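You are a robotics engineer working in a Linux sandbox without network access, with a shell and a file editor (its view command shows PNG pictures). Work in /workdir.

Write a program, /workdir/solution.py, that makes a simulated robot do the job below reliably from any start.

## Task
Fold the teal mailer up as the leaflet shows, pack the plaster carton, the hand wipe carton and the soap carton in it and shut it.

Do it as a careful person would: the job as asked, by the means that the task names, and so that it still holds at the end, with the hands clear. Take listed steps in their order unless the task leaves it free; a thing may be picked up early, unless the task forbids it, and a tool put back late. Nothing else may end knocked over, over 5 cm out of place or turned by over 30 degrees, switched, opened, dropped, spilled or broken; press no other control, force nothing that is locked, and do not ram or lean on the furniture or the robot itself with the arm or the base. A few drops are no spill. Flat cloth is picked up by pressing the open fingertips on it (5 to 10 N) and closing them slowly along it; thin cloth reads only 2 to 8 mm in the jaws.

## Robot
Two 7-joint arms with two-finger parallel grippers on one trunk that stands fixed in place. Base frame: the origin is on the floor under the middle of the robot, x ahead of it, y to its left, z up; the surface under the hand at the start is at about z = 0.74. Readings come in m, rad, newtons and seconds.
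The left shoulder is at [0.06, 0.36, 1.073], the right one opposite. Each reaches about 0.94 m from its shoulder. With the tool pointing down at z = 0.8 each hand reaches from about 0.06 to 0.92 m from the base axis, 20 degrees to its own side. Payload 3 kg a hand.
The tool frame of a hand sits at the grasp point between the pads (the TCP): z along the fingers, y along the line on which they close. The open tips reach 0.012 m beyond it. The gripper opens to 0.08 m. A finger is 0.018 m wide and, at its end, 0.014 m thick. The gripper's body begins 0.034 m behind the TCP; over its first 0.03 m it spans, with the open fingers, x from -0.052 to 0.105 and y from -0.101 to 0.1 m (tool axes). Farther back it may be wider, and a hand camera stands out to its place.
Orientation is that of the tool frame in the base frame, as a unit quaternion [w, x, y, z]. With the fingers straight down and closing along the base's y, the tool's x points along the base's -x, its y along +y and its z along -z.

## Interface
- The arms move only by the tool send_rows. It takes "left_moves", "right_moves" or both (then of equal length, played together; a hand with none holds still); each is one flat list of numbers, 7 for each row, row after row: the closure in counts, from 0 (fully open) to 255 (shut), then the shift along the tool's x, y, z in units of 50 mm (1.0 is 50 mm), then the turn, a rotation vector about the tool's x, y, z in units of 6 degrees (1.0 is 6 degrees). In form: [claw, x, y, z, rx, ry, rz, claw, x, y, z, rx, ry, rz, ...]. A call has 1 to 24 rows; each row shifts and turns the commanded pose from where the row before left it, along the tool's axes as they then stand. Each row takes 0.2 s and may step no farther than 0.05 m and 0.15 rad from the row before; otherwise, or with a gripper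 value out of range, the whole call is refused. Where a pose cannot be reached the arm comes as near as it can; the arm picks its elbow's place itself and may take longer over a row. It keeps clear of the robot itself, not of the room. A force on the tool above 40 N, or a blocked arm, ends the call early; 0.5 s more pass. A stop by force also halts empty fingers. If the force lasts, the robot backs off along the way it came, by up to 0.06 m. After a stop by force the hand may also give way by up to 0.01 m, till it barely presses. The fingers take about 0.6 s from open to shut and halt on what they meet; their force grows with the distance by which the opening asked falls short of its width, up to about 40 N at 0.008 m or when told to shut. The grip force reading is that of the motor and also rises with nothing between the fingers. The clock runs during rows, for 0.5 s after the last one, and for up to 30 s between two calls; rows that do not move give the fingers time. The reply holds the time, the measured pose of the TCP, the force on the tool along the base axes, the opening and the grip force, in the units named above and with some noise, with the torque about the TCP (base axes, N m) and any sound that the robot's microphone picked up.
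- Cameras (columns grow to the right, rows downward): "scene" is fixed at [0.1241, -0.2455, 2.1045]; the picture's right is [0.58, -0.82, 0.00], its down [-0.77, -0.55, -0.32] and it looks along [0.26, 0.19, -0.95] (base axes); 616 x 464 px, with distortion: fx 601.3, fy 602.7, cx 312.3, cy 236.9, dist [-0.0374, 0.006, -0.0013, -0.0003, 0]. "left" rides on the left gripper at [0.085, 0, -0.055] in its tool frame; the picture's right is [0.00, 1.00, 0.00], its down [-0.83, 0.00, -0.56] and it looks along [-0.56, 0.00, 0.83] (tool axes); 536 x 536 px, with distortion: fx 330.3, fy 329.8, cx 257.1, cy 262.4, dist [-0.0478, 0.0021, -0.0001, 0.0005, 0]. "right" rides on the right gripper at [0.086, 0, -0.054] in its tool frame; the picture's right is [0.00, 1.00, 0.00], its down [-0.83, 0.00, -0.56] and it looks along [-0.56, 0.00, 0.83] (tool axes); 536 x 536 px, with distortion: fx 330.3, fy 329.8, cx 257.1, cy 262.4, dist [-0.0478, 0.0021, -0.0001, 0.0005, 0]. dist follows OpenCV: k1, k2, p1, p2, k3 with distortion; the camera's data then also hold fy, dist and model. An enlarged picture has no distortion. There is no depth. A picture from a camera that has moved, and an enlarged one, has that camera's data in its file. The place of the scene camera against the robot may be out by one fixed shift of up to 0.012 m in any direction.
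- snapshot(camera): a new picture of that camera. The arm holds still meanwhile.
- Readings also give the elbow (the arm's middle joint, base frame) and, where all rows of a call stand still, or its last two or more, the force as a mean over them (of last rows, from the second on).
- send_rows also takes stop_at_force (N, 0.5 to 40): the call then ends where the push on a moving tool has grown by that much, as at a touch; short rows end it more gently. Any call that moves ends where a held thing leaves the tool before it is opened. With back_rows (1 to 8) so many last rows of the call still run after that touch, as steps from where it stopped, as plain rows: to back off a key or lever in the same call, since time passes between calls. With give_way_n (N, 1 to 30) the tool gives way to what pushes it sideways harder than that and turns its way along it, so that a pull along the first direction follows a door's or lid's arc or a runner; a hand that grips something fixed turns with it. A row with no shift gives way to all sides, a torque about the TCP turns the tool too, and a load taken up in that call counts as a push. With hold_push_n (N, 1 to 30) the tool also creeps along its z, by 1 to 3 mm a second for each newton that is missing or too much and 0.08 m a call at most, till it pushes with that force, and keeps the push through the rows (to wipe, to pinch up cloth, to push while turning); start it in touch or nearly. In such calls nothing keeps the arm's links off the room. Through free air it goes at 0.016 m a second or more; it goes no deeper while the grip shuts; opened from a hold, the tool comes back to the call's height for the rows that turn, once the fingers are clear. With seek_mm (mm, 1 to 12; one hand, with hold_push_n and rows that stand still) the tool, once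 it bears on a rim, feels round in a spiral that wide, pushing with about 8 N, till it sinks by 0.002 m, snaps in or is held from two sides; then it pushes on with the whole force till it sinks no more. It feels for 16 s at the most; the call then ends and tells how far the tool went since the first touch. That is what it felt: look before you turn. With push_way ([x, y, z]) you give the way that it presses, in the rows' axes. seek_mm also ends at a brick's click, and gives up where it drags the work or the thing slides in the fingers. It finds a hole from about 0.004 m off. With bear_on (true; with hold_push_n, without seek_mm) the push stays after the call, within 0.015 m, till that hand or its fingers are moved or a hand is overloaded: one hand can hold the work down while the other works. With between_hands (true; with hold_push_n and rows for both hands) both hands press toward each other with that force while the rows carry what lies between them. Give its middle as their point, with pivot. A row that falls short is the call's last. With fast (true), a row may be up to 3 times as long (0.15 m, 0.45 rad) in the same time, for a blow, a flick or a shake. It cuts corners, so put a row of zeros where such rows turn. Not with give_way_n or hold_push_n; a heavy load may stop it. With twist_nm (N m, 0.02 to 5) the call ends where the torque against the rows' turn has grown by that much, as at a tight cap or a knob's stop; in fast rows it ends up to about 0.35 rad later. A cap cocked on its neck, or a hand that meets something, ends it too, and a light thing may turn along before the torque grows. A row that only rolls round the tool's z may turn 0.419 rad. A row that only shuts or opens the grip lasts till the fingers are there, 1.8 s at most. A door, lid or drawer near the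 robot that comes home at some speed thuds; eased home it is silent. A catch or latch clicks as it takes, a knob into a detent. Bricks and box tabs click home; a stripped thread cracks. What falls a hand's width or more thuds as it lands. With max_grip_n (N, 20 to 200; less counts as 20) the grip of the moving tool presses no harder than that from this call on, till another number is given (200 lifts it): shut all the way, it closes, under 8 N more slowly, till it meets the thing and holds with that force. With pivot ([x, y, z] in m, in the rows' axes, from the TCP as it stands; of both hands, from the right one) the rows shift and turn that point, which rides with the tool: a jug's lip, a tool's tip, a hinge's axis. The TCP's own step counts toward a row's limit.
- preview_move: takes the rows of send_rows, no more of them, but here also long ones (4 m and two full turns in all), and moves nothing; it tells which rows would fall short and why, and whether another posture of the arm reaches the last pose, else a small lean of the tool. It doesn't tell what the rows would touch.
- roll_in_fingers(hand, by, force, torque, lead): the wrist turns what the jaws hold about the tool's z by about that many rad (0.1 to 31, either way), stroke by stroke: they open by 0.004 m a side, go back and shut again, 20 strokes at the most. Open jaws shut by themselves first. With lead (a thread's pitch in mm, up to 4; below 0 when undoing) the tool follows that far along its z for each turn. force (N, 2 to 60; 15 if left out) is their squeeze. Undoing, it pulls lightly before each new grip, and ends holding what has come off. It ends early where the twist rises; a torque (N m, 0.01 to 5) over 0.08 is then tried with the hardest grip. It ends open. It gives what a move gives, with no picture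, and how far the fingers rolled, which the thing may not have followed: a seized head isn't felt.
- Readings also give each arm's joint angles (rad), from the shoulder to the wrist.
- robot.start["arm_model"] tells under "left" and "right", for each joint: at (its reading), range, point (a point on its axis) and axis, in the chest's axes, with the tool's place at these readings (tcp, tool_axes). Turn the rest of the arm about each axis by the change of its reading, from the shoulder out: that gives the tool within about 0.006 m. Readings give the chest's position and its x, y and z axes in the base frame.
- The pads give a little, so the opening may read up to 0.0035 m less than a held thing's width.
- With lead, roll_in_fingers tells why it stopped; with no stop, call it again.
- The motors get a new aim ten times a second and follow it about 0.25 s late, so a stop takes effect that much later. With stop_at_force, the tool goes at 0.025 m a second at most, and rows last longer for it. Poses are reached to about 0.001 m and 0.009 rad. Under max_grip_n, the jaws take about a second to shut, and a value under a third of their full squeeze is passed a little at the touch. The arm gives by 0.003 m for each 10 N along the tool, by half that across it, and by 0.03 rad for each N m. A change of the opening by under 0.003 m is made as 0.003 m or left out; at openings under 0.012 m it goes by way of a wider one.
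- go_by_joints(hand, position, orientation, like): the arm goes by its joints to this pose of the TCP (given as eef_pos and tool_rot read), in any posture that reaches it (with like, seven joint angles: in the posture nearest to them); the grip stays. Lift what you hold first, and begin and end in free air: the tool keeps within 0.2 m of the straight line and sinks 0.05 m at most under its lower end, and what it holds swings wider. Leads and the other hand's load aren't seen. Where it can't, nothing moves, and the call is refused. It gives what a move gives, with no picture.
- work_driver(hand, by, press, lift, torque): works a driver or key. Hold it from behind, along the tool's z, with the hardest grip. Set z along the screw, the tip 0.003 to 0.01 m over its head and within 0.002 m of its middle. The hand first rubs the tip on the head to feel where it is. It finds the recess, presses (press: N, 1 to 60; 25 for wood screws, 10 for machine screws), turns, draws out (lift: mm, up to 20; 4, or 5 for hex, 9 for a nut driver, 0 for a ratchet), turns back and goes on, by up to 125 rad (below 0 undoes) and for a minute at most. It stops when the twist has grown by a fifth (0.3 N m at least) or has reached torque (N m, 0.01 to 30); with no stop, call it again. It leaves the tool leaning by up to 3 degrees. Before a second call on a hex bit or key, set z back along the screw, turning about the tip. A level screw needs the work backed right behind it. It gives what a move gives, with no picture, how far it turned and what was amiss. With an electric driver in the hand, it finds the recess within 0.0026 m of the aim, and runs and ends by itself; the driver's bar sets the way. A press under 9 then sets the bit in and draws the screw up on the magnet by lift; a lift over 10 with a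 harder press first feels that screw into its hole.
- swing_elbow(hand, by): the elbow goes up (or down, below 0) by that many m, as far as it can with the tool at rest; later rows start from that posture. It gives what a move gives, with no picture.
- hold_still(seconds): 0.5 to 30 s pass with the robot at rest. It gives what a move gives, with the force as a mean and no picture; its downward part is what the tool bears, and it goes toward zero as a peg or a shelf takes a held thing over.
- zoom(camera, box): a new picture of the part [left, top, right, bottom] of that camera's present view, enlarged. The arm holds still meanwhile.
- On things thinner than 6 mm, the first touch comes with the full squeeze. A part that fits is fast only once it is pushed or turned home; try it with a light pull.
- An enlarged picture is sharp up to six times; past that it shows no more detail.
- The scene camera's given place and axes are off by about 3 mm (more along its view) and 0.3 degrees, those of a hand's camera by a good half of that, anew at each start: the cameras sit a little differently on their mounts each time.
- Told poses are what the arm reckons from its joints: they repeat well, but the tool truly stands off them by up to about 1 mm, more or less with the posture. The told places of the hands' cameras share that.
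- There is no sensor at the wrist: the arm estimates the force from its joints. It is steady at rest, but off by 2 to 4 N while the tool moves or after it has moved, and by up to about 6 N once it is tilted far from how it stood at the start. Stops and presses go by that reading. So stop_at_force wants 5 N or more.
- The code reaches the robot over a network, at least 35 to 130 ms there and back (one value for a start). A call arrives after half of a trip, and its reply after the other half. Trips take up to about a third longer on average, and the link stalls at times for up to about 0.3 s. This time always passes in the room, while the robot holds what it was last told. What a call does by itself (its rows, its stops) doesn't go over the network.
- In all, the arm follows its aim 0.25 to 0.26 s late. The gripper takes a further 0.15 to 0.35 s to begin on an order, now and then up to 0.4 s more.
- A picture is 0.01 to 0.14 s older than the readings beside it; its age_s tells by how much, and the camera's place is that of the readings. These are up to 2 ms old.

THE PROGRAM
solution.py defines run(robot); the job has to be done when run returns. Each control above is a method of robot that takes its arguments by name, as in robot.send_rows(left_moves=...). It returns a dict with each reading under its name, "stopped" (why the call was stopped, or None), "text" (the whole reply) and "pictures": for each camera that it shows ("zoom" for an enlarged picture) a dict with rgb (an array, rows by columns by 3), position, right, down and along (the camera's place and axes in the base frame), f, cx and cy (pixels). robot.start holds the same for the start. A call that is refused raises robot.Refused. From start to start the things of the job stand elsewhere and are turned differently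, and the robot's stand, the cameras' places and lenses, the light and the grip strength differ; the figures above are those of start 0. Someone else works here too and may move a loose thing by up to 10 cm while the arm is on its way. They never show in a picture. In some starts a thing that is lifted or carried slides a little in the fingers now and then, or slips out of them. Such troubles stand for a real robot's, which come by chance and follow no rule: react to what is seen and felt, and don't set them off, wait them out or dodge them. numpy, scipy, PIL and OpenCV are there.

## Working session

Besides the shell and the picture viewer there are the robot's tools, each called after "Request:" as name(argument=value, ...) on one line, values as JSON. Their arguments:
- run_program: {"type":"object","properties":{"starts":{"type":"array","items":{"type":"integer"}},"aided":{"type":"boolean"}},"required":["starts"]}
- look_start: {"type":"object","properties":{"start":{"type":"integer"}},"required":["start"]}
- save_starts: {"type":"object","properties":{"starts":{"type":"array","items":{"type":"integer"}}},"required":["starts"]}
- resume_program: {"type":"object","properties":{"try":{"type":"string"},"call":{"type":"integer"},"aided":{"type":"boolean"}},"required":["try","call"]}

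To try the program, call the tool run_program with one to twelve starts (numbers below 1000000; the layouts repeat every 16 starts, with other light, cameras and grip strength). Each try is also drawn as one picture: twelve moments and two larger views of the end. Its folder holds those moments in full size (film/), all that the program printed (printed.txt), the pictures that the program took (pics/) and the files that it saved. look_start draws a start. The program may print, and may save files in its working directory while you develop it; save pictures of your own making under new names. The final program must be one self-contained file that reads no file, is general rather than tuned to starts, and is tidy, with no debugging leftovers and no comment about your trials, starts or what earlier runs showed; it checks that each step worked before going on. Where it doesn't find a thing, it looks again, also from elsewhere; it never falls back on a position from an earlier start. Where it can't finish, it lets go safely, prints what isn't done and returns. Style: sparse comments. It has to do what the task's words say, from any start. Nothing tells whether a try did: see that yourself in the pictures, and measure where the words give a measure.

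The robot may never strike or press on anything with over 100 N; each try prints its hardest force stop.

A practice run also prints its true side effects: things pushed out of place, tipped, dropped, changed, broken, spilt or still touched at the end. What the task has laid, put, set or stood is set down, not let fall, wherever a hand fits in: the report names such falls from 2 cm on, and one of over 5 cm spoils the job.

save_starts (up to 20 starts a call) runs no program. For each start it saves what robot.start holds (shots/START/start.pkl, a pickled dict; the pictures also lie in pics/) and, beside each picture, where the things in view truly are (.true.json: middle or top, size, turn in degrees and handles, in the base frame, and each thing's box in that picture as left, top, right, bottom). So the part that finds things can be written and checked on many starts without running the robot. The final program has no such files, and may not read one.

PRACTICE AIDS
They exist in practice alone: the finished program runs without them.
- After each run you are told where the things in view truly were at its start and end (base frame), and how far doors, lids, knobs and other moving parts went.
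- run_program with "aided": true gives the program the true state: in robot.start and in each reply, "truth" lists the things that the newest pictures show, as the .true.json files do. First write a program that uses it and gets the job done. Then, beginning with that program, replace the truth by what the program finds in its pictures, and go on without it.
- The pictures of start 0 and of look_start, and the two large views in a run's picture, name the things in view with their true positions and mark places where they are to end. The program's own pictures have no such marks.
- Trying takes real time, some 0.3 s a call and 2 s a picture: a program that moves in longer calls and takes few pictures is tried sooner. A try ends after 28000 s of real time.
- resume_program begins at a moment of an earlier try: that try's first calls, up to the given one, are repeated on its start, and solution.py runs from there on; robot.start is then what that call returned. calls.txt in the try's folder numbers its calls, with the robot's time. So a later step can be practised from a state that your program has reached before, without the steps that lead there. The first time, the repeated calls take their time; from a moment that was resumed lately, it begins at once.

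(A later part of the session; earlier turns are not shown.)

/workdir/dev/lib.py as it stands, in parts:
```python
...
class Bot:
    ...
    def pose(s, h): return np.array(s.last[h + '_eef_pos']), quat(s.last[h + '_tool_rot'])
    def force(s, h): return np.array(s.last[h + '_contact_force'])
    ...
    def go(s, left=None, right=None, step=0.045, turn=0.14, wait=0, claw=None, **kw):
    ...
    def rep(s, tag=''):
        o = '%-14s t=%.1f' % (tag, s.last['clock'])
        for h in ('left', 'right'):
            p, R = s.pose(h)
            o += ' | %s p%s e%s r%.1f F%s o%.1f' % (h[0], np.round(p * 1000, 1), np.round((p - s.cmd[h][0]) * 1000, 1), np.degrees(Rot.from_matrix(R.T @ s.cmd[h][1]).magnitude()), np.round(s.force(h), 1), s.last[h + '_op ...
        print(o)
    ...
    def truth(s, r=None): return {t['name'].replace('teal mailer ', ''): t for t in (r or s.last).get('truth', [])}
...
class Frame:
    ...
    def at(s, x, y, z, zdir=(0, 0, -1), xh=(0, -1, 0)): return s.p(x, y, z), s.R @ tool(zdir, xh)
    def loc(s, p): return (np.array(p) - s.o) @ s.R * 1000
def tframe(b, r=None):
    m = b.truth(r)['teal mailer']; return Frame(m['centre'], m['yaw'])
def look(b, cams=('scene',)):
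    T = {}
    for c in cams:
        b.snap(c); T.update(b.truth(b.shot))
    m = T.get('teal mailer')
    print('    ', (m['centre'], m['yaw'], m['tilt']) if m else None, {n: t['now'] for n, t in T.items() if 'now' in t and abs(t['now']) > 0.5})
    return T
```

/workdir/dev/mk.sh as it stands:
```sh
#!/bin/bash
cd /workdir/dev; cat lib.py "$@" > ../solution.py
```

Request:
run_program(starts=[12], aided=true)

```text
start 12: the program ran to its end; ended at 21 s after 19 calls; force stops 0; side effects: refill box is still touched; picture: runs/008_start12/film.png
truly, at the start (base frame, m): teal mailer middle [0.569, 0.09, 0.741], turned -17.0 degrees; plaster carton middle [0.465, -0.186, 0.748], turned -11.0 degrees; teal mailer inside top [0.57, 0.094, 0.743], turned -17.0 degrees; hand wipe carton middle [0.658, -0.238, 0.748], turned -52.0 degrees; soap carton middle [0.441, 0.366, 0.748], turned 22.0 degrees; teal mailer lid middle [0.619, 0.257, 0.741], turned to -0.0 degrees (shut 90.0, open 0.0); teal mailer right lid wing middle [0.726, 0.226, 0.741], turned to 0.0 degrees (shut 90.0, open 0.0); teal mailer tuck flap middle [0.643, 0.336, 0.741], turned to -0.0 degrees (shut 90.0, open 0.0); teal mailer back wall middle [0.594, 0.174, 0.741], turned to -0.0 degrees (shut 90.0, open 0.0); teal mailer right back ear middle [0.712, 0.137, 0.741], turned to 0.0 degrees (shut 90.0, open 0.0); teal mailer left lid wing middle [0.514, 0.29, 0.741], turned to 0.0 degrees (shut 90.0, open 0.0); teal mailer left back ear middle [0.476, 0.208, 0.741], turned to 0.0 degrees (shut 90.0, open 0.0); teal mailer right outer wall middle [0.694, 0.052, 0.741], turned to -0.0 degrees (shut 90.0, open 0.0); teal mailer right wall top middle [0.725, 0.043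, 0.741], turned to 0.0 degrees (shut 90.0, open 0.0); teal mailer left outer wall middle [0.445, 0.127, 0.741], turned to -0.0 degrees (shut 90.0, open 0.0); teal mailer right inner wall middle [0.755, 0.034, 0.741], turned to 0.0 degrees (shut 90.0, open 0.0)
truly, at the end (base frame, m): teal mailer middle [0.57, 0.091, 0.741], turned -17.0 degrees; plaster carton middle [0.465, -0.186, 0.748], turned -11.0 degrees; teal mailer inside top [0.571, 0.095, 0.743], turned -17.0 degrees; hand wipe carton middle [0.658, -0.238, 0.748], turned -52.0 degrees; soap carton middle [0.441, 0.366, 0.748], turned 22.0 degrees; teal mailer back wall middle [0.595, 0.175, 0.741], turned to 0.0 degrees (shut 90.0, open 0.0); teal mailer front wall middle [0.544, 0.007, 0.742], turned to 1.2 degrees (shut 90.0, open 0.0); teal mailer right back ear middle [0.713, 0.138, 0.742], turned to 0.0 degrees (shut 90.0, open 0.0); teal mailer right outer wall middle [0.694, 0.053, 0.742], turned to 0.1 degrees (shut 90.0, open 0.0); teal mailer right front ear middle [0.663, -0.028, 0.742], turned to -0.0 degrees (shut 90.0, open 0.0); teal mailer lid middle [0.62, 0.258, 0.742], turned to 0.0 degrees (shut 90.0, open 0.0); teal mailer right wall top middle [0.725, 0.044, 0.742], turned to -0.0 degrees (shut 90.0, open 0.0); teal mailer right lid wing middle [0.727, 0.227, 0.742], turned to 0.0 degrees (shut 90.0, open 0.0); teal mailer left back ear middle [0.477, 0.209, 0.742], turned to 0.0 degrees (shut 90.0, open 0.0); teal mailer left outer wall middle [0.445, 0.128, 0.742], turned to 0.0 degrees (shut 90.0, open 0.0); teal mailer right inner wall middle [0.756, 0.035, 0.742], turned to -0.0 degrees (shut 90.0, open 0.0)
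truly, parts that move: teal mailer lid turns from 90 (shut) to 0 (open) degrees: -0 at the start, -0 to -0 on the way, 0 at the end; teal mailer right lid wing turns from 90 (shut) to 0 (open) degrees: 0 at the start, 0 to 0 on the way, 0 at the end; teal mailer tuck flap turns from 90 (shut) to 0 (open) degrees: -0 at the start, -0 to -0 on the way, -0 at the end; teal mailer back wall turns from 90 (shut) to 0 (open) degrees: -0 at the start, -0 to -0 on the way, 0 at the end; teal mailer right back ear turns from 90 (shut) to 0 (open) degrees: 0 at the start, 0 to 0 on the way, 0 at the end; teal mailer left lid wing turns from 90 (shut) to 0 (open) degrees: 0 at the start, 0 to 0 on the way, 0 at the end; teal mailer left back ear turns from 90 (shut) to 0 (open) degrees: 0 at the start, 0 to 0 on the way, 0 at the end; teal mailer right outer wall turns from 90 (shut) to 0 (open) degrees: -0 at the start, -0 to 0.1 on the way, 0.1 at the end
pre            t=4.7 | l p[611.6 124.  762.3] e[ 0.8 -0.3  0.3] r0.1 F[-0.8  1.1 -0.3] o0.0 | r p[557.1 -52.7 764.9] e[ 0.3 -0.  -0.1] r0.0 F[-0.4 -0.5  1.3] o0.0
[30.8777 44.3664 17.4   ]
bear           t=7.3 | l p[611.6 123.4 757.4] e[ 0.8 -0.9  3.4] r0.1 F[-3.2  1.8  7.9] o0.0 | r p[559.  -48.1 753.3] e[ 0.8 -0.2  0.3] r0.0 F[-1.  -0.6  0.5] o0.0
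-130 [  29.7341 -130.0909   12.6   ] [-1.3547 -1.0416  0.7   ] [-3.4244  0.9399  7.4   ]
-128 [  30.0899 -128.5182   13.    ] [-1.6202 -1.541   0.8   ] [-3.4537  1.0355  7.4   ]
-127 [  29.9595 -127.4078   12.9   ] [-1.6202 -1.541   0.8   ] [-3.3873  1.1604  7.3   ]
-126 [  29.8213 -126.6135   12.8   ] [-1.8115 -1.5995  0.7   ] [-3.3288  0.9691  7.6   ]
-125 [  29.8663 -126.0769   12.9   ] [-1.3224 -3.5414  0.8   ] [-3.2916  1.1896  7.5   ]
-124 [  30.2434 -124.9159   12.9   ] [-1.5825 -5.0849  1.2   ] [-1.7189  0.8339  8.8   ]
10 [  29.8712 -123.3566   22.8   ] [-1.259  -1.0123 -0.3   ] [-1.873   0.9959  9.    ]
     ([0.57, 0.091, 0.741], -17.0, 0) {'front wall': 1.2}
25 [  30.2318 -119.0636   36.5   ] [-0.3161  0.0079  0.    ] [-1.9394  0.871   8.9   ]
     ([0.57, 0.091, 0.741], -17.0, 0) {'front wall': 1.2}
45 [  29.906  -108.0789   52.1   ] [-0.935  -0.7041  0.1   ] [-2.0935  1.0331  8.8   ]
     ([0.57, 0.091, 0.741], -17.0, 0) {'front wall': 1.2}
     ([0.57, 0.091, 0.741], -17.0, 0) {'front wall': 1.2}
```

```bash
cd /workdir && cat >> dev/lib.py <<'EOF'
def ang(b, *names):
    T = b.truth(); m = T.get('teal mailer')
    return ' '.join('%s=%s' % (n, T[n]['now'] if n in T else '?') for n in names) + (' M%s %s t%s' % (m['centre'], m['yaw'], m['tilt']) if m else '')
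def r1(v): return np.round(v, 1)
EOF
cat > dev/e4.py <<'EOF'
def run(robot):
    b = Bot(robot); F = tframe(b); X = 30
    hold = dict(zdir=(0, -0.2, -1), xh=(0, 1, 0))
    push = dict(zdir=(0, 0, -1), xh=(0, -1, 0))
    b.go(left=F.at(X, 45, 120, **hold), right=F.at(X, -140, 120, **push), claw=255)
    look(b, ['right'])
    b.go(left=F.at(X, 45, 22, **hold), right=F.at(X, -140, 25, **push)); b.rep('pre')
    b.go(left=F.at(X, 45, 9, **hold), step=0.001, wait=2); print(F.loc(b.pose('left')[0]))
    b.go(right=F.at(X, -135, 13))
    def st(t): print(t, r1(F.loc(b.pose('right')[0])), r1(b.force('right') @ F.R), r1(b.force('left') @ F.R), ang(b, 'front wall'))
    for y in (-128, -126, -124, -123, -122, -121):
        b.go(right=F.at(X, y, 13), wait=2); st(y)
    def arc(a, r=53): return F.at(X, -59 - 9 - r * np.cos(np.radians(a)), 13 + r * np.sin(np.radians(a)))
    for a in (1, 2, 3, 5, 8, 12, 16, 20, 25, 30, 40):
        b.go(right=arc(a), wait=2); st(a)
    b.go(right=F.at(X, -150, 60)); st('off')
EOF
dev/mk.sh e4.py
```

```text
(no output)
```

Request:
run_program(starts=[12], aided=true)

```text
start 12: the program ran to its end; ended at 30 s after 23 calls; force stops 1, the hardest at 40 N; side effects: refill box is still touched; picture: runs/009_start12/film.png
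truly, at the start (base frame, m): teal mailer middle [0.569, 0.09, 0.741], turned -17.0 degrees; plaster carton middle [0.465, -0.186, 0.748], turned -11.0 degrees; teal mailer inside top [0.57, 0.094, 0.743], turned -17.0 degrees; hand wipe carton middle [0.658, -0.238, 0.748], turned -52.0 degrees; soap carton middle [0.441, 0.366, 0.748], turned 22.0 degrees; teal mailer lid middle [0.619, 0.257, 0.741], turned to -0.0 degrees (shut 90.0, open 0.0); teal mailer right lid wing middle [0.726, 0.226, 0.741], turned to 0.0 degrees (shut 90.0, open 0.0); teal mailer tuck flap middle [0.643, 0.336, 0.741], turned to -0.0 degrees (shut 90.0, open 0.0); teal mailer back wall middle [0.594, 0.174, 0.741], turned to -0.0 degrees (shut 90.0, open 0.0); teal mailer right back ear middle [0.712, 0.137, 0.741], turned to 0.0 degrees (shut 90.0, open 0.0); teal mailer left lid wing middle [0.514, 0.29, 0.741], turned to 0.0 degrees (shut 90.0, open 0.0); teal mailer left back ear middle [0.476, 0.208, 0.741], turned to 0.0 degrees (shut 90.0, open 0.0); teal mailer right outer wall middle [0.694, 0.052, 0.741], turned to -0.0 degrees (shut 90.0, open 0.0); teal mailer right wall top middle [0.725, 0.043, 0.741], turned to 0.0 degrees (shut 90.0, open 0.0); teal mailer left outer wall middle [0.445, 0.127, 0.741], turned to -0.0 degrees (shut 90.0, open 0.0); teal mailer right inner wall middle [0.755, 0.034, 0.741], turned to 0.0 degrees (shut 90.0, open 0.0)
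truly, at the end (base frame, m): teal mailer middle [0.571, 0.094, 0.741], turned -17.0 degrees; plaster carton middle [0.465, -0.186, 0.748], turned -11.0 degrees; teal mailer inside top [0.572, 0.098, 0.743], turned -17.0 degrees; hand wipe carton middle [0.658, -0.238, 0.748], turned -52.0 degrees; soap carton middle [0.441, 0.366, 0.748], turned 22.0 degrees; teal mailer back wall middle [0.597, 0.178, 0.741], turned to 0.0 degrees (shut 90.0, open 0.0); teal mailer front wall middle [0.546, 0.01, 0.741], turned to -0.0 degrees (shut 90.0, open 0.0); teal mailer right back ear middle [0.715, 0.141, 0.742], turned to 0.0 degrees (shut 90.0, open 0.0); teal mailer right outer wall middle [0.696, 0.056, 0.742], turned to 0.0 degrees (shut 90.0, open 0.0); teal mailer right front ear middle [0.664, -0.025, 0.741], turned to 0.0 degrees (shut 90.0, open 0.0); teal mailer lid middle [0.622, 0.261, 0.742], turned to 0.0 degrees (shut 90.0, open 0.0); teal mailer right wall top middle [0.727, 0.047, 0.742], turned to -0.0 degrees (shut 90.0, open 0.0); teal mailer right lid wing middle [0.728, 0.23, 0.742], turned to 0.0 degrees (shut 90.0, open 0.0); teal mailer left back ear middle [0.478, 0.213, 0.742], turned to 0.0 degrees (shut 90.0, open 0.0); teal mailer left outer wall middle [0.447, 0.132, 0.742], turned to 0.0 degrees (shut 90.0, open 0.0); teal mailer right inner wall middle [0.757, 0.037, 0.742], turned to -0.0 degrees (shut 90.0, open 0.0)
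truly, parts that move: teal mailer lid turns from 90 (shut) to 0 (open) degrees: -0 at the start, -0 to -0 on the way, 0 at the end; teal mailer right lid wing turns from 90 (shut) to 0 (open) degrees: 0 at the start, 0 to 0 on the way, 0 at the end; teal mailer tuck flap turns from 90 (shut) to 0 (open) degrees: -0 at the start, -0 to -0 on the way, -0 at the end; teal mailer back wall turns from 90 (shut) to 0 (open) degrees: -0 at the start, -0 to -0 on the way, 0 at the end; teal mailer right back ear turns from 90 (shut) to 0 (open) degrees: 0 at the start, 0 to 0 on the way, 0 at the end; teal mailer left lid wing turns from 90 (shut) to 0 (open) degrees: 0 at the start, 0 to 0 on the way, 0 at the end; teal mailer left back ear turns from 90 (shut) to 0 (open) degrees: 0 at the start, 0 to 0 on the way, 0 at the end; teal mailer right outer wall turns from 90 (shut) to 0 (open) degrees: -0 at the start, -0 to -0 on the way, 0 at the end
     ([0.569, 0.09, 0.741], -17.0, 0) {}
pre            t=4.6 | l p[611.  123.6 763. ] e[ 0.2 -0.7  1. ] r0.2 F[-0.6  1.3  0.6] o0.0 | r p[557.5 -52.7 765.4] e[ 0.7 -0.   0.4] r0.0 F[-0.9 -0.1  1.1] o0.0
[30.6572 44.4035 16.3   ]
-128 [  30.1 -128.5   13.3] [-0.8 -0.8  1.3] [-4.3  0.8 16.7] front wall=-0.0 M[0.57, 0.09, 0.741] -17.0 t0
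-126 [  30.2 -126.3   12.6] [-1.3 -1.1  0.8] [-4.4  0.7 16.6] front wall=-0.0 M[0.57, 0.09, 0.741] -17.0 t0
-124 [  30.4 -125.8   12.7] [-1.7 -4.5  1.3] [-5.5  1.  19. ] front wall=-0.0 M[0.57, 0.09, 0.741] -17.0 t0
-123 [  30.5 -125.8   12.7] [-2.  -5.5  1.4] [-5.5  0.9 19.1] front wall=-0.0 M[0.57, 0.09, 0.741] -17.0 t0
-122 [  31.3 -125.1   12.6] [-0.7 -8.   1.6] [-4.5  1.7 18.3] front wall=-0.0 M[0.57, 0.09, 0.741] -17.0 t0
STOPPED stopped in row 3 (left hand): the force on the tool passed its limit at 40 N (the readings are from after the stop); the commanded pose is now the measured one
-121 [  31.  -124.5   13. ] [-1.  -0.8  0.2] [0.5 1.  1.8] front wall=0.0 M[0.571, 0.091, 0.741] -17.0 t0
1 [  30.6 -121.5   13. ] [-1.3 -2.   0.4] [-0.2  1.1  1.9] front wall=-0.0 M[0.571, 0.094, 0.742] -17.0 t0
2 [  30.5 -121.4   14. ] [-1.3 -0.9  0.1] [-0.5  0.7  2.1] front wall=-0.0 M[0.571, 0.094, 0.742] -17.0 t0
3 [  30.8 -121.5   15.1] [-1.4 -0.9  0.1] [-0.4  0.5  1.9] front wall=-0.0 M[0.571, 0.094, 0.742] -17.0 t0
5 [  30.7 -120.3   16.9] [-1.5 -0.8  0.1] [-0.2  0.4  2. ] front wall=-0.0 M[0.571, 0.094, 0.742] -17.0 t0
8 [  30.7 -120.3   19.4] [-1.2  0.3 -0.3] [-0.5  0.5  2.1] front wall=-0.0 M[0.571, 0.094, 0.742] -17.0 t0
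12 [  30.6 -119.7   23.3] [-0.9  0.9  0. ] [-0.3  0.6  2. ] front wall=-0.0 M[0.571, 0.094, 0.742] -17.0 t0
16 [  30.6 -118.4   27.2] [-1.2  0.9 -0.6] [-0.4  0.5  2. ] front wall=-0.0 M[0.571, 0.094, 0.742] -17.0 t0
20 [  30.6 -117.7   30.1] [-1.   0.9 -0.5] [-0.4  0.7  2.1] front wall=-0.0 M[0.571, 0.094, 0.742] -17.0 t0
25 [  30.7 -116.1   34.3] [-1.4  1.2 -0.5] [-0.4  0.8  2.1] front wall=-0.0 M[0.571, 0.094, 0.742] -17.0 t0
30 [  30.5 -114.    39. ] [-1.1  0.6 -0.7] [-0.3  0.6  1.9] front wall=-0.0 M[0.571, 0.094, 0.742] -17.0 t0
40 [  30.2 -108.7   46.3] [-0.5  0.9  0.4] [-0.1  0.5  1.9] front wall=-0.0 M[0.571, 0.094, 0.742] -17.0 t0
off [  30.1 -150.    59.3] [-1.5  1.   0.3] [-1.2  1.4  4.8] front wall=-0.0 M[0.571, 0.094, 0.741] -17.0 t0
```

```bash
cd /workdir && cat > dev/e4.py <<'EOF'
def run(robot):
    b = Bot(robot); F = tframe(b); X = 30
    hold = dict(zdir=(0, 0, -1), xh=(0, 1, 0))
    push = dict(zdir=(0, 0, -1), xh=(0, -1, 0))
    b.go(left=F.at(X, 95, 120, **hold), right=F.at(X, -140, 120, **push), claw=255)
    look(b, ['right'])
    b.go(left=F.at(X, 95, 20, **hold), right=F.at(X, -140, 25, **push)); b.rep('pre')
    b.go(left=F.at(X, 95, 15, **hold), step=0.001, wait=1); print(F.loc(b.pose('left')[0]))
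    b.go(left=b.cmd['left'], wait=10, hold_push_n=16, bear_on=True); b.rep('bear')
    b.go(right=F.at(X, -135, 13))
    def st(t): print(t, r1(F.loc(b.pose('right')[0])), r1(b.force('right') @ F.R), r1(b.force('left') @ F.R), ang(b, 'front wall', 'back wall'))
    for y in (-128, -124, -123, -122):
        b.go(right=F.at(X, y, 13), wait=2); st(y)
    def arc(a, r=54): return F.at(X, -59 - 9 - r * np.cos(np.radians(a)), 13 + r * np.sin(np.radians(a)))
    for a in (1, 2, 3, 5, 8, 12, 16, 20, 25, 30, 40):
        b.go(right=arc(a), wait=2); st(a)
    b.go(right=F.at(X, -150, 60)); st('off')
EOF
dev/mk.sh e4.py
```

```text
(no output)
```

Request:
run_program(starts=[12], aided=true)

```text
start 12: the program ran to its end; ended at 29 s after 22 calls; force stops 0; side effects: refill box back is still touched; picture: runs/010_start12/film.png
truly, at the start (base frame, m): teal mailer middle [0.569, 0.09, 0.741], turned -17.0 degrees; plaster carton middle [0.465, -0.186, 0.748], turned -11.0 degrees; teal mailer inside top [0.57, 0.094, 0.743], turned -17.0 degrees; hand wipe carton middle [0.658, -0.238, 0.748], turned -52.0 degrees; soap carton middle [0.441, 0.366, 0.748], turned 22.0 degrees; teal mailer lid middle [0.619, 0.257, 0.741], turned to -0.0 degrees (shut 90.0, open 0.0); teal mailer right lid wing middle [0.726, 0.226, 0.741], turned to 0.0 degrees (shut 90.0, open 0.0); teal mailer tuck flap middle [0.643, 0.336, 0.741], turned to -0.0 degrees (shut 90.0, open 0.0); teal mailer back wall middle [0.594, 0.174, 0.741], turned to -0.0 degrees (shut 90.0, open 0.0); teal mailer right back ear middle [0.712, 0.137, 0.741], turned to 0.0 degrees (shut 90.0, open 0.0); teal mailer left lid wing middle [0.514, 0.29, 0.741], turned to 0.0 degrees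 (shut 90.0, open 0.0); teal mailer left back ear middle [0.476, 0.208, 0.741], turned to 0.0 degrees (shut 90.0, open 0.0); teal mailer right outer wall middle [0.694, 0.052, 0.741], turned to -0.0 degrees (shut 90.0, open 0.0); teal mailer right wall top middle [0.725, 0.043, 0.741], turned to 0.0 degrees (shut 90.0, open 0.0); teal mailer left outer wall middle [0.445, 0.127, 0.741], turned to -0.0 degrees (shut 90.0, open 0.0); teal mailer right inner wall middle [0.755, 0.034, 0.741], turned to 0.0 degrees (shut 90.0, open 0.0)
truly, at the end (base frame, m): teal mailer middle [0.572, 0.092, 0.742], turned -17.0 degrees; plaster carton middle [0.465, -0.186, 0.748], turned -11.0 degrees; teal mailer inside top [0.573, 0.096, 0.743], turned -17.0 degrees; hand wipe carton middle [0.658, -0.238, 0.748], turned -52.0 degrees; soap carton middle [0.441, 0.366, 0.748], turned 22.0 degrees; teal mailer back wall middle [0.598, 0.176, 0.741], turned to 0.0 degrees (shut 90.0, open 0.0); teal mailer lid middle [0.623, 0.259, 0.742], turned to 0.1 degrees (shut 90.0, open 0.0); teal mailer front wall middle [0.547, 0.008, 0.742], turned to 0.2 degrees (shut 90.0, open 0.0); teal mailer right back ear middle [0.715, 0.139, 0.742], turned to 0.1 degrees (shut 90.0, open 0.0); teal mailer right lid wing middle [0.729, 0.228, 0.742], turned to 0.1 degrees (shut 90.0, open 0.0); teal mailer right front ear middle [0.665, -0.027, 0.742], turned to 0.0 degrees (shut 90.0, open 0.0); teal mailer right outer wall middle [0.697, 0.054, 0.742], turned to 0.3 degrees (shut 90.0, open 0.0); teal mailer left back ear middle [0.479, 0.211, 0.742], turned to 0.1 degrees (shut 90.0, open 0.0); teal mailer right wall top middle [0.728, 0.045, 0.742], turned to -0.0 degrees (shut 90.0, open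 0.0); teal mailer left lid wing middle [0.517, 0.292, 0.742], turned to 0.1 degrees (shut 90.0, open 0.0); teal mailer tuck flap middle [0.647, 0.338, 0.742], turned to -0.0 degrees (shut 90.0, open 0.0)
truly, parts that move: teal mailer lid turns from 90 (shut) to 0 (open) degrees: -0 at the start, -0 to 0.2 on the way, 0.1 at the end; teal mailer right lid wing turns from 90 (shut) to 0 (open) degrees: 0 at the start, 0 to 0.1 on the way, 0.1 at the end; teal mailer tuck flap turns from 90 (shut) to 0 (open) degrees: -0 at the start, -0 to -0 on the way, -0 at the end; teal mailer back wall turns from 90 (shut) to 0 (open) degrees: -0 at the start, -0 to 9.3 on the way, 0 at the end; teal mailer right back ear turns from 90 (shut) to 0 (open) degrees: 0 at the start, 0 to 0.1 on the way, 0.1 at the end; teal mailer left lid wing turns from 90 (shut) to 0 (open) degrees: 0 at the start, 0 to 0.1 on the way, 0.1 at the end; teal mailer left back ear turns from 90 (shut) to 0 (open) degrees: 0 at the start, 0 to 0.1 on the way, 0.1 at the end; teal mailer right outer wall turns from 90 (shut) to 0 (open) degrees: -0 at the start, -0 to 0.9 on the way, 0.3 at the end
     ([0.569, 0.09, 0.741], -17.0, 0) {}
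pre            t=4.6 | l p[625.8 171.  760.8] e[ 0.3 -1.1  0.8] r0.4 F[-0.6  1.3  0.7] o0.0 | r p[557.6 -52.9 764.9] e[ 0.8 -0.2 -0.1] r0.0 F[-1.  -0.2  1.8] o0.0
[30.2322 94.3622 15.2   ]
bear           t=9.2 | l p[626.4 171.  755. ] e[0. 0. 0.] r0.0 F[-4.6  2.4 15.8] o0.0 | r p[557.1 -52.8 764.8] e[ 0.3 -0.1 -0.2] r0.0 F[-0.9 -0.3  2. ] o0.0
-128 [  30.1 -128.7   13.1] [-1.7 -0.9  0. ] [-5.2  1.2 16. ] front wall=-0.0 back wall=0.0 M[0.57, 0.089, 0.742] -17.0 t0
-124 [  30.2 -125.8   12.4] [-2.6 -3.5  0.8] [-5.   1.4 15.9] front wall=-0.0 back wall=-0.0 M[0.57, 0.09, 0.742] -17.0 t0
-123 [  30.3 -125.6   12.4] [-2.9 -5.6  1.4] [-4.7  1.3 15.7] front wall=-0.0 back wall=-0.0 M[0.57, 0.09, 0.742] -17.0 t0
-122 [  31.  -125.3   12.2] [-2.7 -6.8  1.8] [-4.6  1.6 15.3] front wall=-0.0 back wall=-0.0 M[0.571, 0.09, 0.742] -17.0 t0
1 [  30.9 -125.    12.6] [-1.7 -6.8  0.1] [-4.2  2.3 15.4] front wall=-0.0 back wall=0.1 M[0.571, 0.09, 0.742] -17.0 t0
2 [  31.1 -124.7   14.1] [-2.5 -6.8  0.1] [-3.6  2.6 15.3] front wall=-0.0 back wall=0.6 M[0.571, 0.09, 0.742] -17.0 t1
3 [  31.  -124.7   14.8] [-0.7 -5.2  0.1] [-3.7  2.6 15.2] front wall=-0.0 back wall=0.8 M[0.571, 0.09, 0.742] -17.0 t1
5 [  31.1 -124.6   16.8] [-0.9 -5.  -0.2] [-3.6  2.6 15.5] front wall=-0.0 back wall=1.5 M[0.571, 0.09, 0.743] -17.0 t2
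8 [  31.1 -124.2   19.4] [-1.5 -7.   0.7] [-3.4  3.  15.3] front wall=-0.0 back wall=2.3 M[0.571, 0.091, 0.744] -17.0 t2
12 [  31.1 -124.2   23.1] [-1.  -6.6  0.2] [-3.4  2.8 15.2] front wall=0.3 back wall=3.4 M[0.571, 0.091, 0.745] -17.0 t3
16 [  30.7 -123.8   26.6] [-1. -8.  0.] [-3.4  3.2 15.1] front wall=0.6 back wall=4.4 M[0.571, 0.091, 0.746] -17.0 t4
20 [  31.2 -123.2   29.4] [ -1.1 -10.4   0.3] [-3.2  3.4 15.1] front wall=0.9 back wall=5.2 M[0.571, 0.091, 0.747] -17.0 t5
25 [  31.1 -122.3   34.2] [ -1.  -12.8   0. ] [-2.7  4.6 15. ] front wall=1.6 back wall=6.5 M[0.572, 0.092, 0.748] -17.0 t7
30 [  31.7 -120.9   38.9] [ -0.2 -14.5   0.3] [-3.2  6.4 16.2] front wall=2.5 back wall=7.7 M[0.572, 0.092, 0.75] -17.0 t8
40 [  32.1 -116.7   46.3] [ -0.6 -18.6   1.7] [-2.1 10.3 16. ] front wall=5.3 back wall=9.3 M[0.573, 0.095, 0.751] -17.0 t9
off [  30.7 -150.3   58.5] [-0.8  1.1  0.8] [-1.9  4.6 16.1] front wall=0.2 back wall=0.0 M[0.572, 0.092, 0.742] -17.0 t0
```

```bash
cd /workdir
cat > dev/e4.py <<'EOF'
def run(robot):
    b = Bot(robot); F = tframe(b); X = 30
    hold = dict(zdir=(0, -0.36, -1), xh=(0, 1, 0))
    push = dict(zdir=(0, 0, -1), xh=(0, -1, 0))
    b.go(left=F.at(X, 45, 120, **hold), right=F.at(X, -140, 120, **push), claw=255)
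    look(b, ['right'])
    b.go(left=F.at(X, 45, 22, **hold), right=F.at(X, -140, 25, **push)); b.rep('pre')
    b.go(left=F.at(X, 45, 17, **hold), step=0.001, wait=1); print(F.loc(b.pose('left')[0]))
    b.go(left=b.cmd['left'], wait=10, hold_push_n=16, bear_on=True); b.rep('bear')
    b.go(right=F.at(X, -135, 13))
    def st(t): print(t, r1(F.loc(b.pose('right')[0])), r1(b.force('right') @ F.R), r1(b.force('left') @ F.R), ang(b, 'front wall'))
    for y in (-128, -122):
        b.go(right=F.at(X, y, 13), wait=2); st(y)
    def arc(a, r=54): return F.at(X, -59 - 9 - r * np.cos(np.radians(a)), 13 + r * np.sin(np.radians(a)))
    for a in (5, 10, 20, 30, 40):
        b.go(right=arc(a), wait=2, step=0.003); st(a)
    def pu(a, r=45):
        t = np.radians(a); l = np.radians(np.clip(a - 60, 0, 30))
        z = np.array([0, np.sin(l), -np.cos(l)]); f = np.array([0, np.cos(l), np.sin(l)])
        c = np.array([X, -59 - r * np.cos(t) - 1.5 * np.sin(t), 1.5 + r * np.sin(t) - 1.5 * np.cos(t)])
        return F.at(*(c - 12 * z - 9 * f), zdir=z, xh=(0, -1, 0))
    b.go(right=F.at(X, -95, 50), step=0.005, wait=2); st('60?')
    b.go(right=F.at(X, -130, 45), step=0.01, wait=2); st('off')
    b.go(right=F.at(X, -95, 50), step=0.01, wait=2); st('60?')
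    for a in (90, 110, 130):
        b.go(right=[pu(t) for t in range(70, a + 1, 10)], step=0.01, wait=2); st(a)
        b.go(right=[pu(t) for t in range(a, 69, -10)] + [F.at(X, -125, 50)], step=0.01, wait=2); st('off')
        robot.hold_still(seconds=10); b.go(right=b.cmd['right']); st('later')
    look(b, ['right', 'scene'])
EOF
dev/mk.sh e4.py
```

```text
(no output)
```

Request:
run_program(starts=[12], aided=true)

```text
start 12: the program ran to its end; ended at 78 s after 30 calls; force stops 0; side effects: refill box is still touched; picture: runs/011_start12/film.png
truly, at the start (base frame, m): teal mailer middle [0.569, 0.09, 0.741], turned -17.0 degrees; plaster carton middle [0.465, -0.186, 0.748], turned -11.0 degrees; teal mailer inside top [0.57, 0.094, 0.743], turned -17.0 degrees; hand wipe carton middle [0.658, -0.238, 0.748], turned -52.0 degrees; soap carton middle [0.441, 0.366, 0.748], turned 22.0 degrees; teal mailer lid middle [0.619, 0.257, 0.741], turned to -0.0 degrees (shut 90.0, open 0.0); teal mailer right lid wing middle [0.726, 0.226, 0.741], turned to 0.0 degrees (shut 90.0, open 0.0); teal mailer tuck flap middle [0.643, 0.336, 0.741], turned to -0.0 degrees (shut 90.0, open 0.0); teal mailer back wall middle [0.594, 0.174, 0.741], turned to -0.0 degrees (shut 90.0, open 0.0); teal mailer right back ear middle [0.712, 0.137, 0.741], turned to 0.0 degrees (shut 90.0, open 0.0); teal mailer left lid wing middle [0.514, 0.29, 0.741], turned to 0.0 degrees (shut 90.0, open 0.0); teal mailer left back ear middle [0.476, 0.208, 0.741], turned to 0.0 degrees (shut 90.0, open 0.0); teal mailer right outer wall middle [0.694, 0.052, 0.741], turned to -0.0 degrees (shut 90.0, open 0.0); teal mailer right wall top middle [0.725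, 0.043, 0.741], turned to 0.0 degrees (shut 90.0, open 0.0); teal mailer left outer wall middle [0.445, 0.127, 0.741], turned to -0.0 degrees (shut 90.0, open 0.0); teal mailer right inner wall middle [0.755, 0.034, 0.741], turned to 0.0 degrees (shut 90.0, open 0.0)
truly, at the end (base frame, m): teal mailer middle [0.573, 0.097, 0.741], turned -17.0 degrees; plaster carton middle [0.465, -0.186, 0.748], turned -11.0 degrees; teal mailer inside top [0.575, 0.101, 0.743], turned -17.0 degrees; hand wipe carton middle [0.658, -0.238, 0.748], turned -52.0 degrees; soap carton middle [0.441, 0.366, 0.748], turned 22.0 degrees; teal mailer back wall middle [0.599, 0.182, 0.742], turned to 0.1 degrees (shut 90.0, open 0.0); teal mailer front wall middle [0.548, 0.014, 0.748], turned to 12.3 degrees (shut 90.0, open 0.0); teal mailer right outer wall middle [0.698, 0.06, 0.742], turned to 0.4 degrees (shut 90.0, open 0.0); teal mailer right back ear middle [0.717, 0.144, 0.742], turned to 0.3 degrees (shut 90.0, open 0.0); teal mailer right front ear middle [0.667, -0.021, 0.747], turned to -0.0 degrees (shut 90.0, open 0.0); teal mailer right wall top middle [0.729, 0.05, 0.742], turned to -0.0 degrees (shut 90.0, open 0.0); teal mailer lid middle [0.624, 0.264, 0.742], turned to -0.1 degrees (shut 90.0, open 0.0); teal mailer right lid wing middle [0.73, 0.233, 0.742], turned to 0.1 degrees (shut 90.0, open 0.0); teal mailer left back ear middle [0.48, 0.216, 0.742], turned to 0.0 degrees (shut 90.0, open 0.0); teal mailer left front ear middle [0.43, 0.05, 0.747], turned to -0.0 degrees (shut 90.0, open 0.0); teal mailer left outer wall middle [0.449, 0.135, 0.742], turned to 0.4 degrees (shut 90.0, open 0.0)
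truly, parts that move: teal mailer lid turns from 90 (shut) to 0 (open) degrees: -0 at the start, -0.1 to -0 on the way, -0.1 at the end; teal mailer right lid wing turns from 90 (shut) to 0 (open) degrees: 0 at the start, 0 to 0.1 on the way, 0.1 at the end; teal mailer tuck flap turns from 90 (shut) to 0 (open) degrees: -0 at the start, -0 to -0 on the way, -0 at the end; teal mailer back wall turns from 90 (shut) to 0 (open) degrees: -0 at the start, -0 to 6.3 on the way, 0.1 at the end; teal mailer right back ear turns from 90 (shut) to 0 (open) degrees: 0 at the start, 0 to 0.3 on the way, 0.3 at the end; teal mailer left lid wing turns from 90 (shut) to 0 (open) degrees: 0 at the start, 0 to 0 on the way, 0 at the end; teal mailer left back ear turns from 90 (shut) to 0 (open) degrees: 0 at the start, 0 to 0.1 on the way, 0 at the end; teal mailer right outer wall turns from 90 (shut) to 0 (open) degrees: -0 at the start, -0 to 0.9 on the way, 0.4 at the end
    ([0.569, 0.09, 0.741], -17.0, 0) {}
pre            t=4.8 | l p[611.6 124.1 761.7] e[ 0.8 -0.2 -0.3] r0.1 F[-0.4  1.3  0.3] o0.0 | r p[557.3 -53.4 764.8] e[ 0.5 -0.7 -0.2] r0.2 F[-0.6 -0.4  1.2] o0.0
[30.7316 44.8445 17.4   ]
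bear           t=9.3 | l p[612.1 123.5 757.2] e[0. 0. 0.] r0.0 F[-2.6  4.7 16.4] o0.0 | r p[556.3 -53.2 764.7] e[-0.5 -0.5 -0.3] r0.2 F[-0.8 -0.4  1.1] o0.0
-128 [  30.2 -128.6   13.1] [-0.9 -0.9 -0.2] [-3.9  3.7 16.4] front wall=0.0 M[0.57, 0.089, 0.741] -17.0 t0
-122 [  30.6 -126.2   12.8] [-1.6 -9.1  2.7] [-3.8  3.9 16.2] front wall=-0.0 M[0.57, 0.089, 0.741] -17.0 t0
5 [  30.6 -125.7   15.6] [-1.3 -7.5 -0.5] [-3.7  4.1 16.5] front wall=2.8 M[0.57, 0.089, 0.742] -17.0 t0
10 [  30.5 -125.6   21.1] [-1.9 -7.8 -1.4] [-3.3  4.2 14.4] front wall=3.9 M[0.57, 0.09, 0.743] -17.0 t1
20 [  30.8 -124.3   29.6] [ -1.2 -10.2  -1.1] [-3.3  5.8 14.3] front wall=5.5 M[0.57, 0.09, 0.745] -17.0 t4
30 [  31.4 -121.5   38.1] [ -1.5 -15.6   0.4] [-2.8  8.1 14.2] front wall=8.7 M[0.571, 0.091, 0.747] -17.0 t5
40 [  31.6 -116.9   45.8] [ -1.2 -18.6   2.7] [-1.9 11.8 14. ] front wall=14.0 M[0.572, 0.094, 0.748] -17.0 t6
60? [ 29.9 -95.5  49.8] [-0.5 -0.1  0.4] [-4.3  5.4 16.2] front wall=12.3 M[0.573, 0.098, 0.741] -17.0 t0
off [  30.4 -130.7   45. ] [-1.5  0.1  0.9] [-4.1  5.2 16. ] front wall=12.3 M[0.573, 0.098, 0.741] -17.0 t0
60? [ 29.7 -95.4  49.6] [-1.3 -0.6 -0.2] [-3.9  4.8 16. ] front wall=12.3 M[0.573, 0.098, 0.741] -17.0 t0
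90 [ 30.5 -74.8  52.3] [ 0.3 -0.2  0.3] [-3.6  4.7 16. ] front wall=12.3 M[0.573, 0.098, 0.741] -17.0 t0
off [  30.7 -125.1   50.1] [-1.4  0.   0.2] [-3.3  4.3 15.9] front wall=12.3 M[0.573, 0.098, 0.741] -17.0 t0
later [  30.5 -125.3   50.2] [-1.3  0.1  0.2] [-2.8  3.7 15.9] front wall=12.3 M[0.573, 0.097, 0.741] -17.0 t0
110 [ 30.2 -59.4  49.8] [ 0.3 -1.2  1.6] [-1.1  2.7 15.5] front wall=12.3 M[0.574, 0.097, 0.741] -17.0 t0
off [  30.7 -125.8   49.9] [-1.2  1.   0.6] [-1.2  2.8 15.7] front wall=12.3 M[0.573, 0.097, 0.741] -17.0 t0
later [  30.5 -125.9   50. ] [-1.1  0.9  0.6] [-1.3  2.5 15.4] front wall=12.3 M[0.573, 0.097, 0.741] -17.0 t0
130 [ 30.3 -45.6  42.6] [ 0.2 -0.2  0.3] [-0.9  2.2 15.2] front wall=12.3 M[0.573, 0.097, 0.741] -17.0 t0
off [  30.9 -125.9   50.2] [-0.8 -0.   0.7] [-1.2  2.3 15.3] front wall=12.3 M[0.573, 0.097, 0.741] -17.0 t0
later [  30.7 -125.8   50.1] [-0.8 -0.1  0.8] [-1.2  2.1 15.4] front wall=12.3 M[0.573, 0.097, 0.741] -17.0 t0
     ([0.573, 0.097, 0.741], -17.0, 0) {'front wall': 12.3}
```

```bash
cd /workdir && sed -i 's/F.at(X, 45,/F.at(X, 10,/g; s/robot.hold_still(seconds=10)/robot.hold_still(seconds=3)/' dev/e4.py && dev/mk.sh e4.py
```

```text
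(no output)
```

Request:
run_program(starts=[12], aided=true)

```text
start 12: the program ran to its end; ended at 57 s after 30 calls; force stops 0; side effects: refill box is still touched; picture: runs/012_start12/film.png
truly, at the start (base frame, m): teal mailer middle [0.569, 0.09, 0.741], turned -17.0 degrees; plaster carton middle [0.465, -0.186, 0.748], turned -11.0 degrees; teal mailer inside top [0.57, 0.094, 0.743], turned -17.0 degrees; hand wipe carton middle [0.658, -0.238, 0.748], turned -52.0 degrees; soap carton middle [0.441, 0.366, 0.748], turned 22.0 degrees; teal mailer lid middle [0.619, 0.257, 0.741], turned to -0.0 degrees (shut 90.0, open 0.0); teal mailer right lid wing middle [0.726, 0.226, 0.741], turned to 0.0 degrees (shut 90.0, open 0.0); teal mailer tuck flap middle [0.643, 0.336, 0.741], turned to -0.0 degrees (shut 90.0, open 0.0); teal mailer back wall middle [0.594, 0.174, 0.741], turned to -0.0 degrees (shut 90.0, open 0.0); teal mailer right back ear middle [0.712, 0.137, 0.741], turned to 0.0 degrees (shut 90.0, open 0.0); teal mailer left lid wing middle [0.514, 0.29, 0.741], turned to 0.0 degrees (shut 90.0, open 0.0); teal mailer left back ear middle [0.476, 0.208, 0.741], turned to 0.0 degrees (shut 90.0, open 0.0); teal mailer right outer wall middle [0.694, 0.052, 0.741], turned to -0.0 degrees (shut 90.0, open 0.0); teal mailer right wall top middle [0.725, 0.043, 0.741], turned to 0.0 degrees (shut 90.0, open 0.0); teal mailer left outer wall middle [0.445, 0.127, 0.741], turned to -0.0 degrees (shut 90.0, open 0.0); teal mailer right inner wall middle [0.755, 0.034, 0.741], turned to 0.0 degrees (shut 90.0, open 0.0)
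truly, at the end (base frame, m): teal mailer middle [0.57, 0.09, 0.741], turned -17.0 degrees; plaster carton middle [0.465, -0.186, 0.748], turned -11.0 degrees; teal mailer inside top [0.571, 0.093, 0.743], turned -17.0 degrees; hand wipe carton middle [0.658, -0.238, 0.748], turned -52.0 degrees; soap carton middle [0.441, 0.366, 0.748], turned 22.0 degrees; teal mailer front wall middle [0.545, 0.006, 0.741], turned to 0.0 degrees (shut 90.0, open 0.0); teal mailer back wall middle [0.596, 0.174, 0.741], turned to 0.0 degrees (shut 90.0, open 0.0); teal mailer right outer wall middle [0.695, 0.052, 0.741], turned to 0.0 degrees (shut 90.0, open 0.0); teal mailer right front ear middle [0.663, -0.029, 0.742], turned to 0.0 degrees (shut 90.0, open 0.0); teal mailer right back ear middle [0.714, 0.137, 0.742], turned to 0.0 degrees (shut 90.0, open 0.0); teal mailer right wall top middle [0.726, 0.043, 0.742], turned to -0.0 degrees (shut 90.0, open 0.0); teal mailer left outer wall middle [0.446, 0.127, 0.741], turned to 0.0 degrees (shut 90.0, open 0.0); teal mailer left front ear middle [0.427, 0.042, 0.742], turned to 0.0 degrees (shut 90.0, open 0.0); teal mailer right inner wall middle [0.756, 0.033, 0.742], turned to -0.0 degrees (shut 90.0, open 0.0); teal mailer lid middle [0.621, 0.257, 0.742], turned to -0.0 degrees (shut 90.0, open 0.0); teal mailer left back ear middle [0.477, 0.208, 0.742], turned to 0.0 degrees (shut 90.0, open 0.0)
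truly, parts that move: teal mailer lid turns from 90 (shut) to 0 (open) degrees: -0 at the start, -0 to -0 on the way, -0 at the end; teal mailer right lid wing turns from 90 (shut) to 0 (open) degrees: 0 at the start, 0 to 0 on the way, 0 at the end; teal mailer tuck flap turns from 90 (shut) to 0 (open) degrees: -0 at the start, -0 to -0 on the way, -0 at the end; teal mailer back wall turns from 90 (shut) to 0 (open) degrees: -0 at the start, -0 to -0 on the way, 0 at the end; teal mailer right back ear turns from 90 (shut) to 0 (open) degrees: 0 at the start, 0 to 0 on the way, 0 at the end; teal mailer left lid wing turns from 90 (shut) to 0 (open) degrees: 0 at the start, 0 to 0 on the way, 0 at the end; teal mailer left back ear turns from 90 (shut) to 0 (open) degrees: 0 at the start, 0 to 0 on the way, 0 at the end; teal mailer right outer wall turns from 90 (shut) to 0 (open) degrees: -0 at the start, -0 to -0 on the way, 0 at the end
     ([0.569, 0.09, 0.741], -17.0, 0) {}
pre            t=4.8 | l p[601.   90.6 761.6] e[ 0.4 -0.2 -0.4] r0.1 F[0.  1.3 0.4] o0.0 | r p[557.3 -53.4 765.3] e[ 0.5 -0.7  0.3] r0.1 F[-0.5 -0.3  0.7] o0.0
[30.522   9.9589 17.4   ]
bear           t=9.3 | l p[601.7  90.2 757.2] e[0. 0. 0.] r0.0 F[-2.3  4.2 14.6] o0.0 | r p[556.4 -53.2 765.1] e[-0.4 -0.5  0.1] r0.0 F[-0.6  0.   1. ] o0.0
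-128 [  30.4 -128.5   12.9] [-1.  -1.  -0.3] [-4.3  3.3 16.5] front wall=0.0 M[0.569, 0.089, 0.741] -17.0 t0
-122 [  31.  -125.8   13.1] [ -2.1 -10.3   3.6] [-3.7  4.  16.1] front wall=0.0 M[0.57, 0.09, 0.741] -17.0 t0
5 [  30.9 -125.4   16.3] [-1.4 -8.  -0.7] [-3.5  4.  16.1] front wall=2.9 M[0.57, 0.09, 0.741] -17.0 t0
10 [  30.9 -125.    20.6] [-2.  -8.8 -1.9] [-3.6  4.1 16.1] front wall=6.8 M[0.57, 0.09, 0.741] -17.0 t0
20 [  29.9 -118.7   31.3] [-1.5 -0.6  0.1] [-3.2  4.3 16.1] front wall=0.0 M[0.57, 0.09, 0.741] -17.0 t0
30 [  30.2 -115.3   39.8] [-1.1 -0.9 -0.1] [-3.1  4.4 16.2] front wall=0.0 M[0.57, 0.09, 0.741] -17.0 t0
40 [  29.8 -109.9   47.9] [-1.1 -0.8  1.1] [-3.   4.1 16. ] front wall=0.0 M[0.57, 0.09, 0.741] -17.0 t0
60? [ 29.9 -95.6  49.6] [-0.5  0.   0.6] [-3.   4.2 16.1] front wall=0.0 M[0.57, 0.09, 0.741] -17.0 t0
off [  30.  -130.3   45.1] [-1.4  0.   0.8] [-3.1  4.4 16.2] front wall=0.0 M[0.57, 0.09, 0.741] -17.0 t0
60? [ 30.1 -95.8  50. ] [-1.5 -0.7 -0.5] [-2.9  4.2 16. ] front wall=0.0 M[0.57, 0.09, 0.741] -17.0 t0
90 [ 29.6 -75.   52.7] [0.6 0.1 0.4] [-3.   4.4 16.2] front wall=0.0 M[0.57, 0.09, 0.741] -17.0 t0
off [  30.3 -125.3   49.9] [-1.1  0.4  0.6] [-2.8  4.1 16. ] front wall=0.0 M[0.57, 0.09, 0.741] -17.0 t0
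later [  30.4 -125.3   49.9] [-0.9  0.6  0.6] [-2.5  3.8 15.9] front wall=0.0 M[0.57, 0.09, 0.741] -17.0 t0
110 [ 30.2 -59.5  49.8] [-0.5 -0.4  0.9] [-2.3  3.6 15.7] front wall=0.0 M[0.57, 0.09, 0.741] -17.0 t0
off [  30.1 -125.5   50.2] [-1.5  1.5  0.8] [-2.4  3.9 15.9] front wall=0.0 M[0.57, 0.09, 0.741] -17.0 t0
later [  30.1 -125.5   50.1] [-1.4  1.5  1. ] [-2.3  3.5 15.8] front wall=0.0 M[0.57, 0.09, 0.741] -17.0 t0
130 [ 29.6 -45.2  42.6] [-0.1 -0.3  0.2] [-2.2  3.2 15.8] front wall=0.0 M[0.57, 0.09, 0.741] -17.0 t0
off [  30.1 -125.8   50.2] [-1.2  0.1  1.1] [-2.2  3.5 15.9] front wall=0.0 M[0.57, 0.09, 0.741] -17.0 t0
later [  30.2 -125.8   50.2] [-1.3  0.1  1.1] [-2.1  3.1 15.6] front wall=0.0 M[0.57, 0.09, 0.741] -17.0 t0
     ([0.57, 0.09, 0.741], -17.0, 0) {}
```

```bash
cd /workdir && cat > dev/e5.py <<'EOF'
def run(robot):
    b = Bot(robot); F = tframe(b); X = 30
    hold = dict(zdir=(0, -0.36, -1), xh=(0, 1, 0))
    push = dict(zdir=(0, 0, -1), xh=(0, -1, 0))
    b.go(left=F.at(X, 10, 120, **hold), right=F.at(X, -140, 120, **push), claw=255)
    look(b, ['right'])
    b.go(left=F.at(X, 10, 22, **hold), right=F.at(X, -140, 25, **push))
    b.go(left=F.at(X, 10, 17, **hold), step=0.001, wait=1)
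    b.go(left=b.cmd['left'], wait=10, hold_push_n=16, bear_on=True)
    def st(t): print(t, r1(F.loc(b.pose('right')[0])), r1(b.force('right') @ F.R), r1(b.force('left') @ F.R), ang(b, 'front wall'))
    def arc(a, r=54): return F.at(X, -59 - 9 - r * np.cos(np.radians(a)), 12.3 + r * np.sin(np.radians(a)))
    b.go(right=F.at(X, -135, 14))
    b.go(right=[F.at(X, -129, 12.3), arc(0)], step=0.003); st(0)
    b.go(right=[arc(a) for a in range(5, 46, 5)]); st(45)
    b.go(right=F.at(X, -135, 50), step=0.01); st('off')
    b.go(right=[F.at(X, -135, 14), F.at(X, -125, 14)], step=0.01); st('off')
    a0 = b.truth()['front wall']['now']
    if a0 < 4: return
    def pu(a, r=45):
        t = np.radians(a); l = np.radians(np.clip(a - 60, 0, 30))
        z = np.array([0, np.sin(l), -np.cos(l)]); f = np.array([0, np.cos(l), np.sin(l)])
        c = np.array([X, -59 - r * np.cos(t) - 1.5 * np.sin(t), 1.5 + r * np.sin(t) - 1.5 * np.cos(t)])
        return F.at(*(c - 12 * z - 9 * f), zdir=z, xh=(0, -1, 0))
    def arc2(a, r=55): return F.at(X, -59 - 9 - r * np.cos(np.radians(a)), 14 + r * (np.sin(np.radians(a)) - np.sin(np.radians(a0))))
    b.go(right=[arc2(a) for a in np.linspace(a0, 60, 8)], step=0.01); st(60)
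    for a in (90, 110, 130):
        b.go(right=[pu(t) for t in range(70, a + 1, 10)], step=0.01, wait=2); st(a)
        b.go(right=[pu(t) for t in range(a, 69, -10)] + [F.at(X, -125, 40)], step=0.01, wait=2); st('off')
        robot.hold_still(seconds=5); b.go(right=b.cmd['right']); st('later')
EOF
dev/mk.sh e5.py
```

```text
(no output)
```

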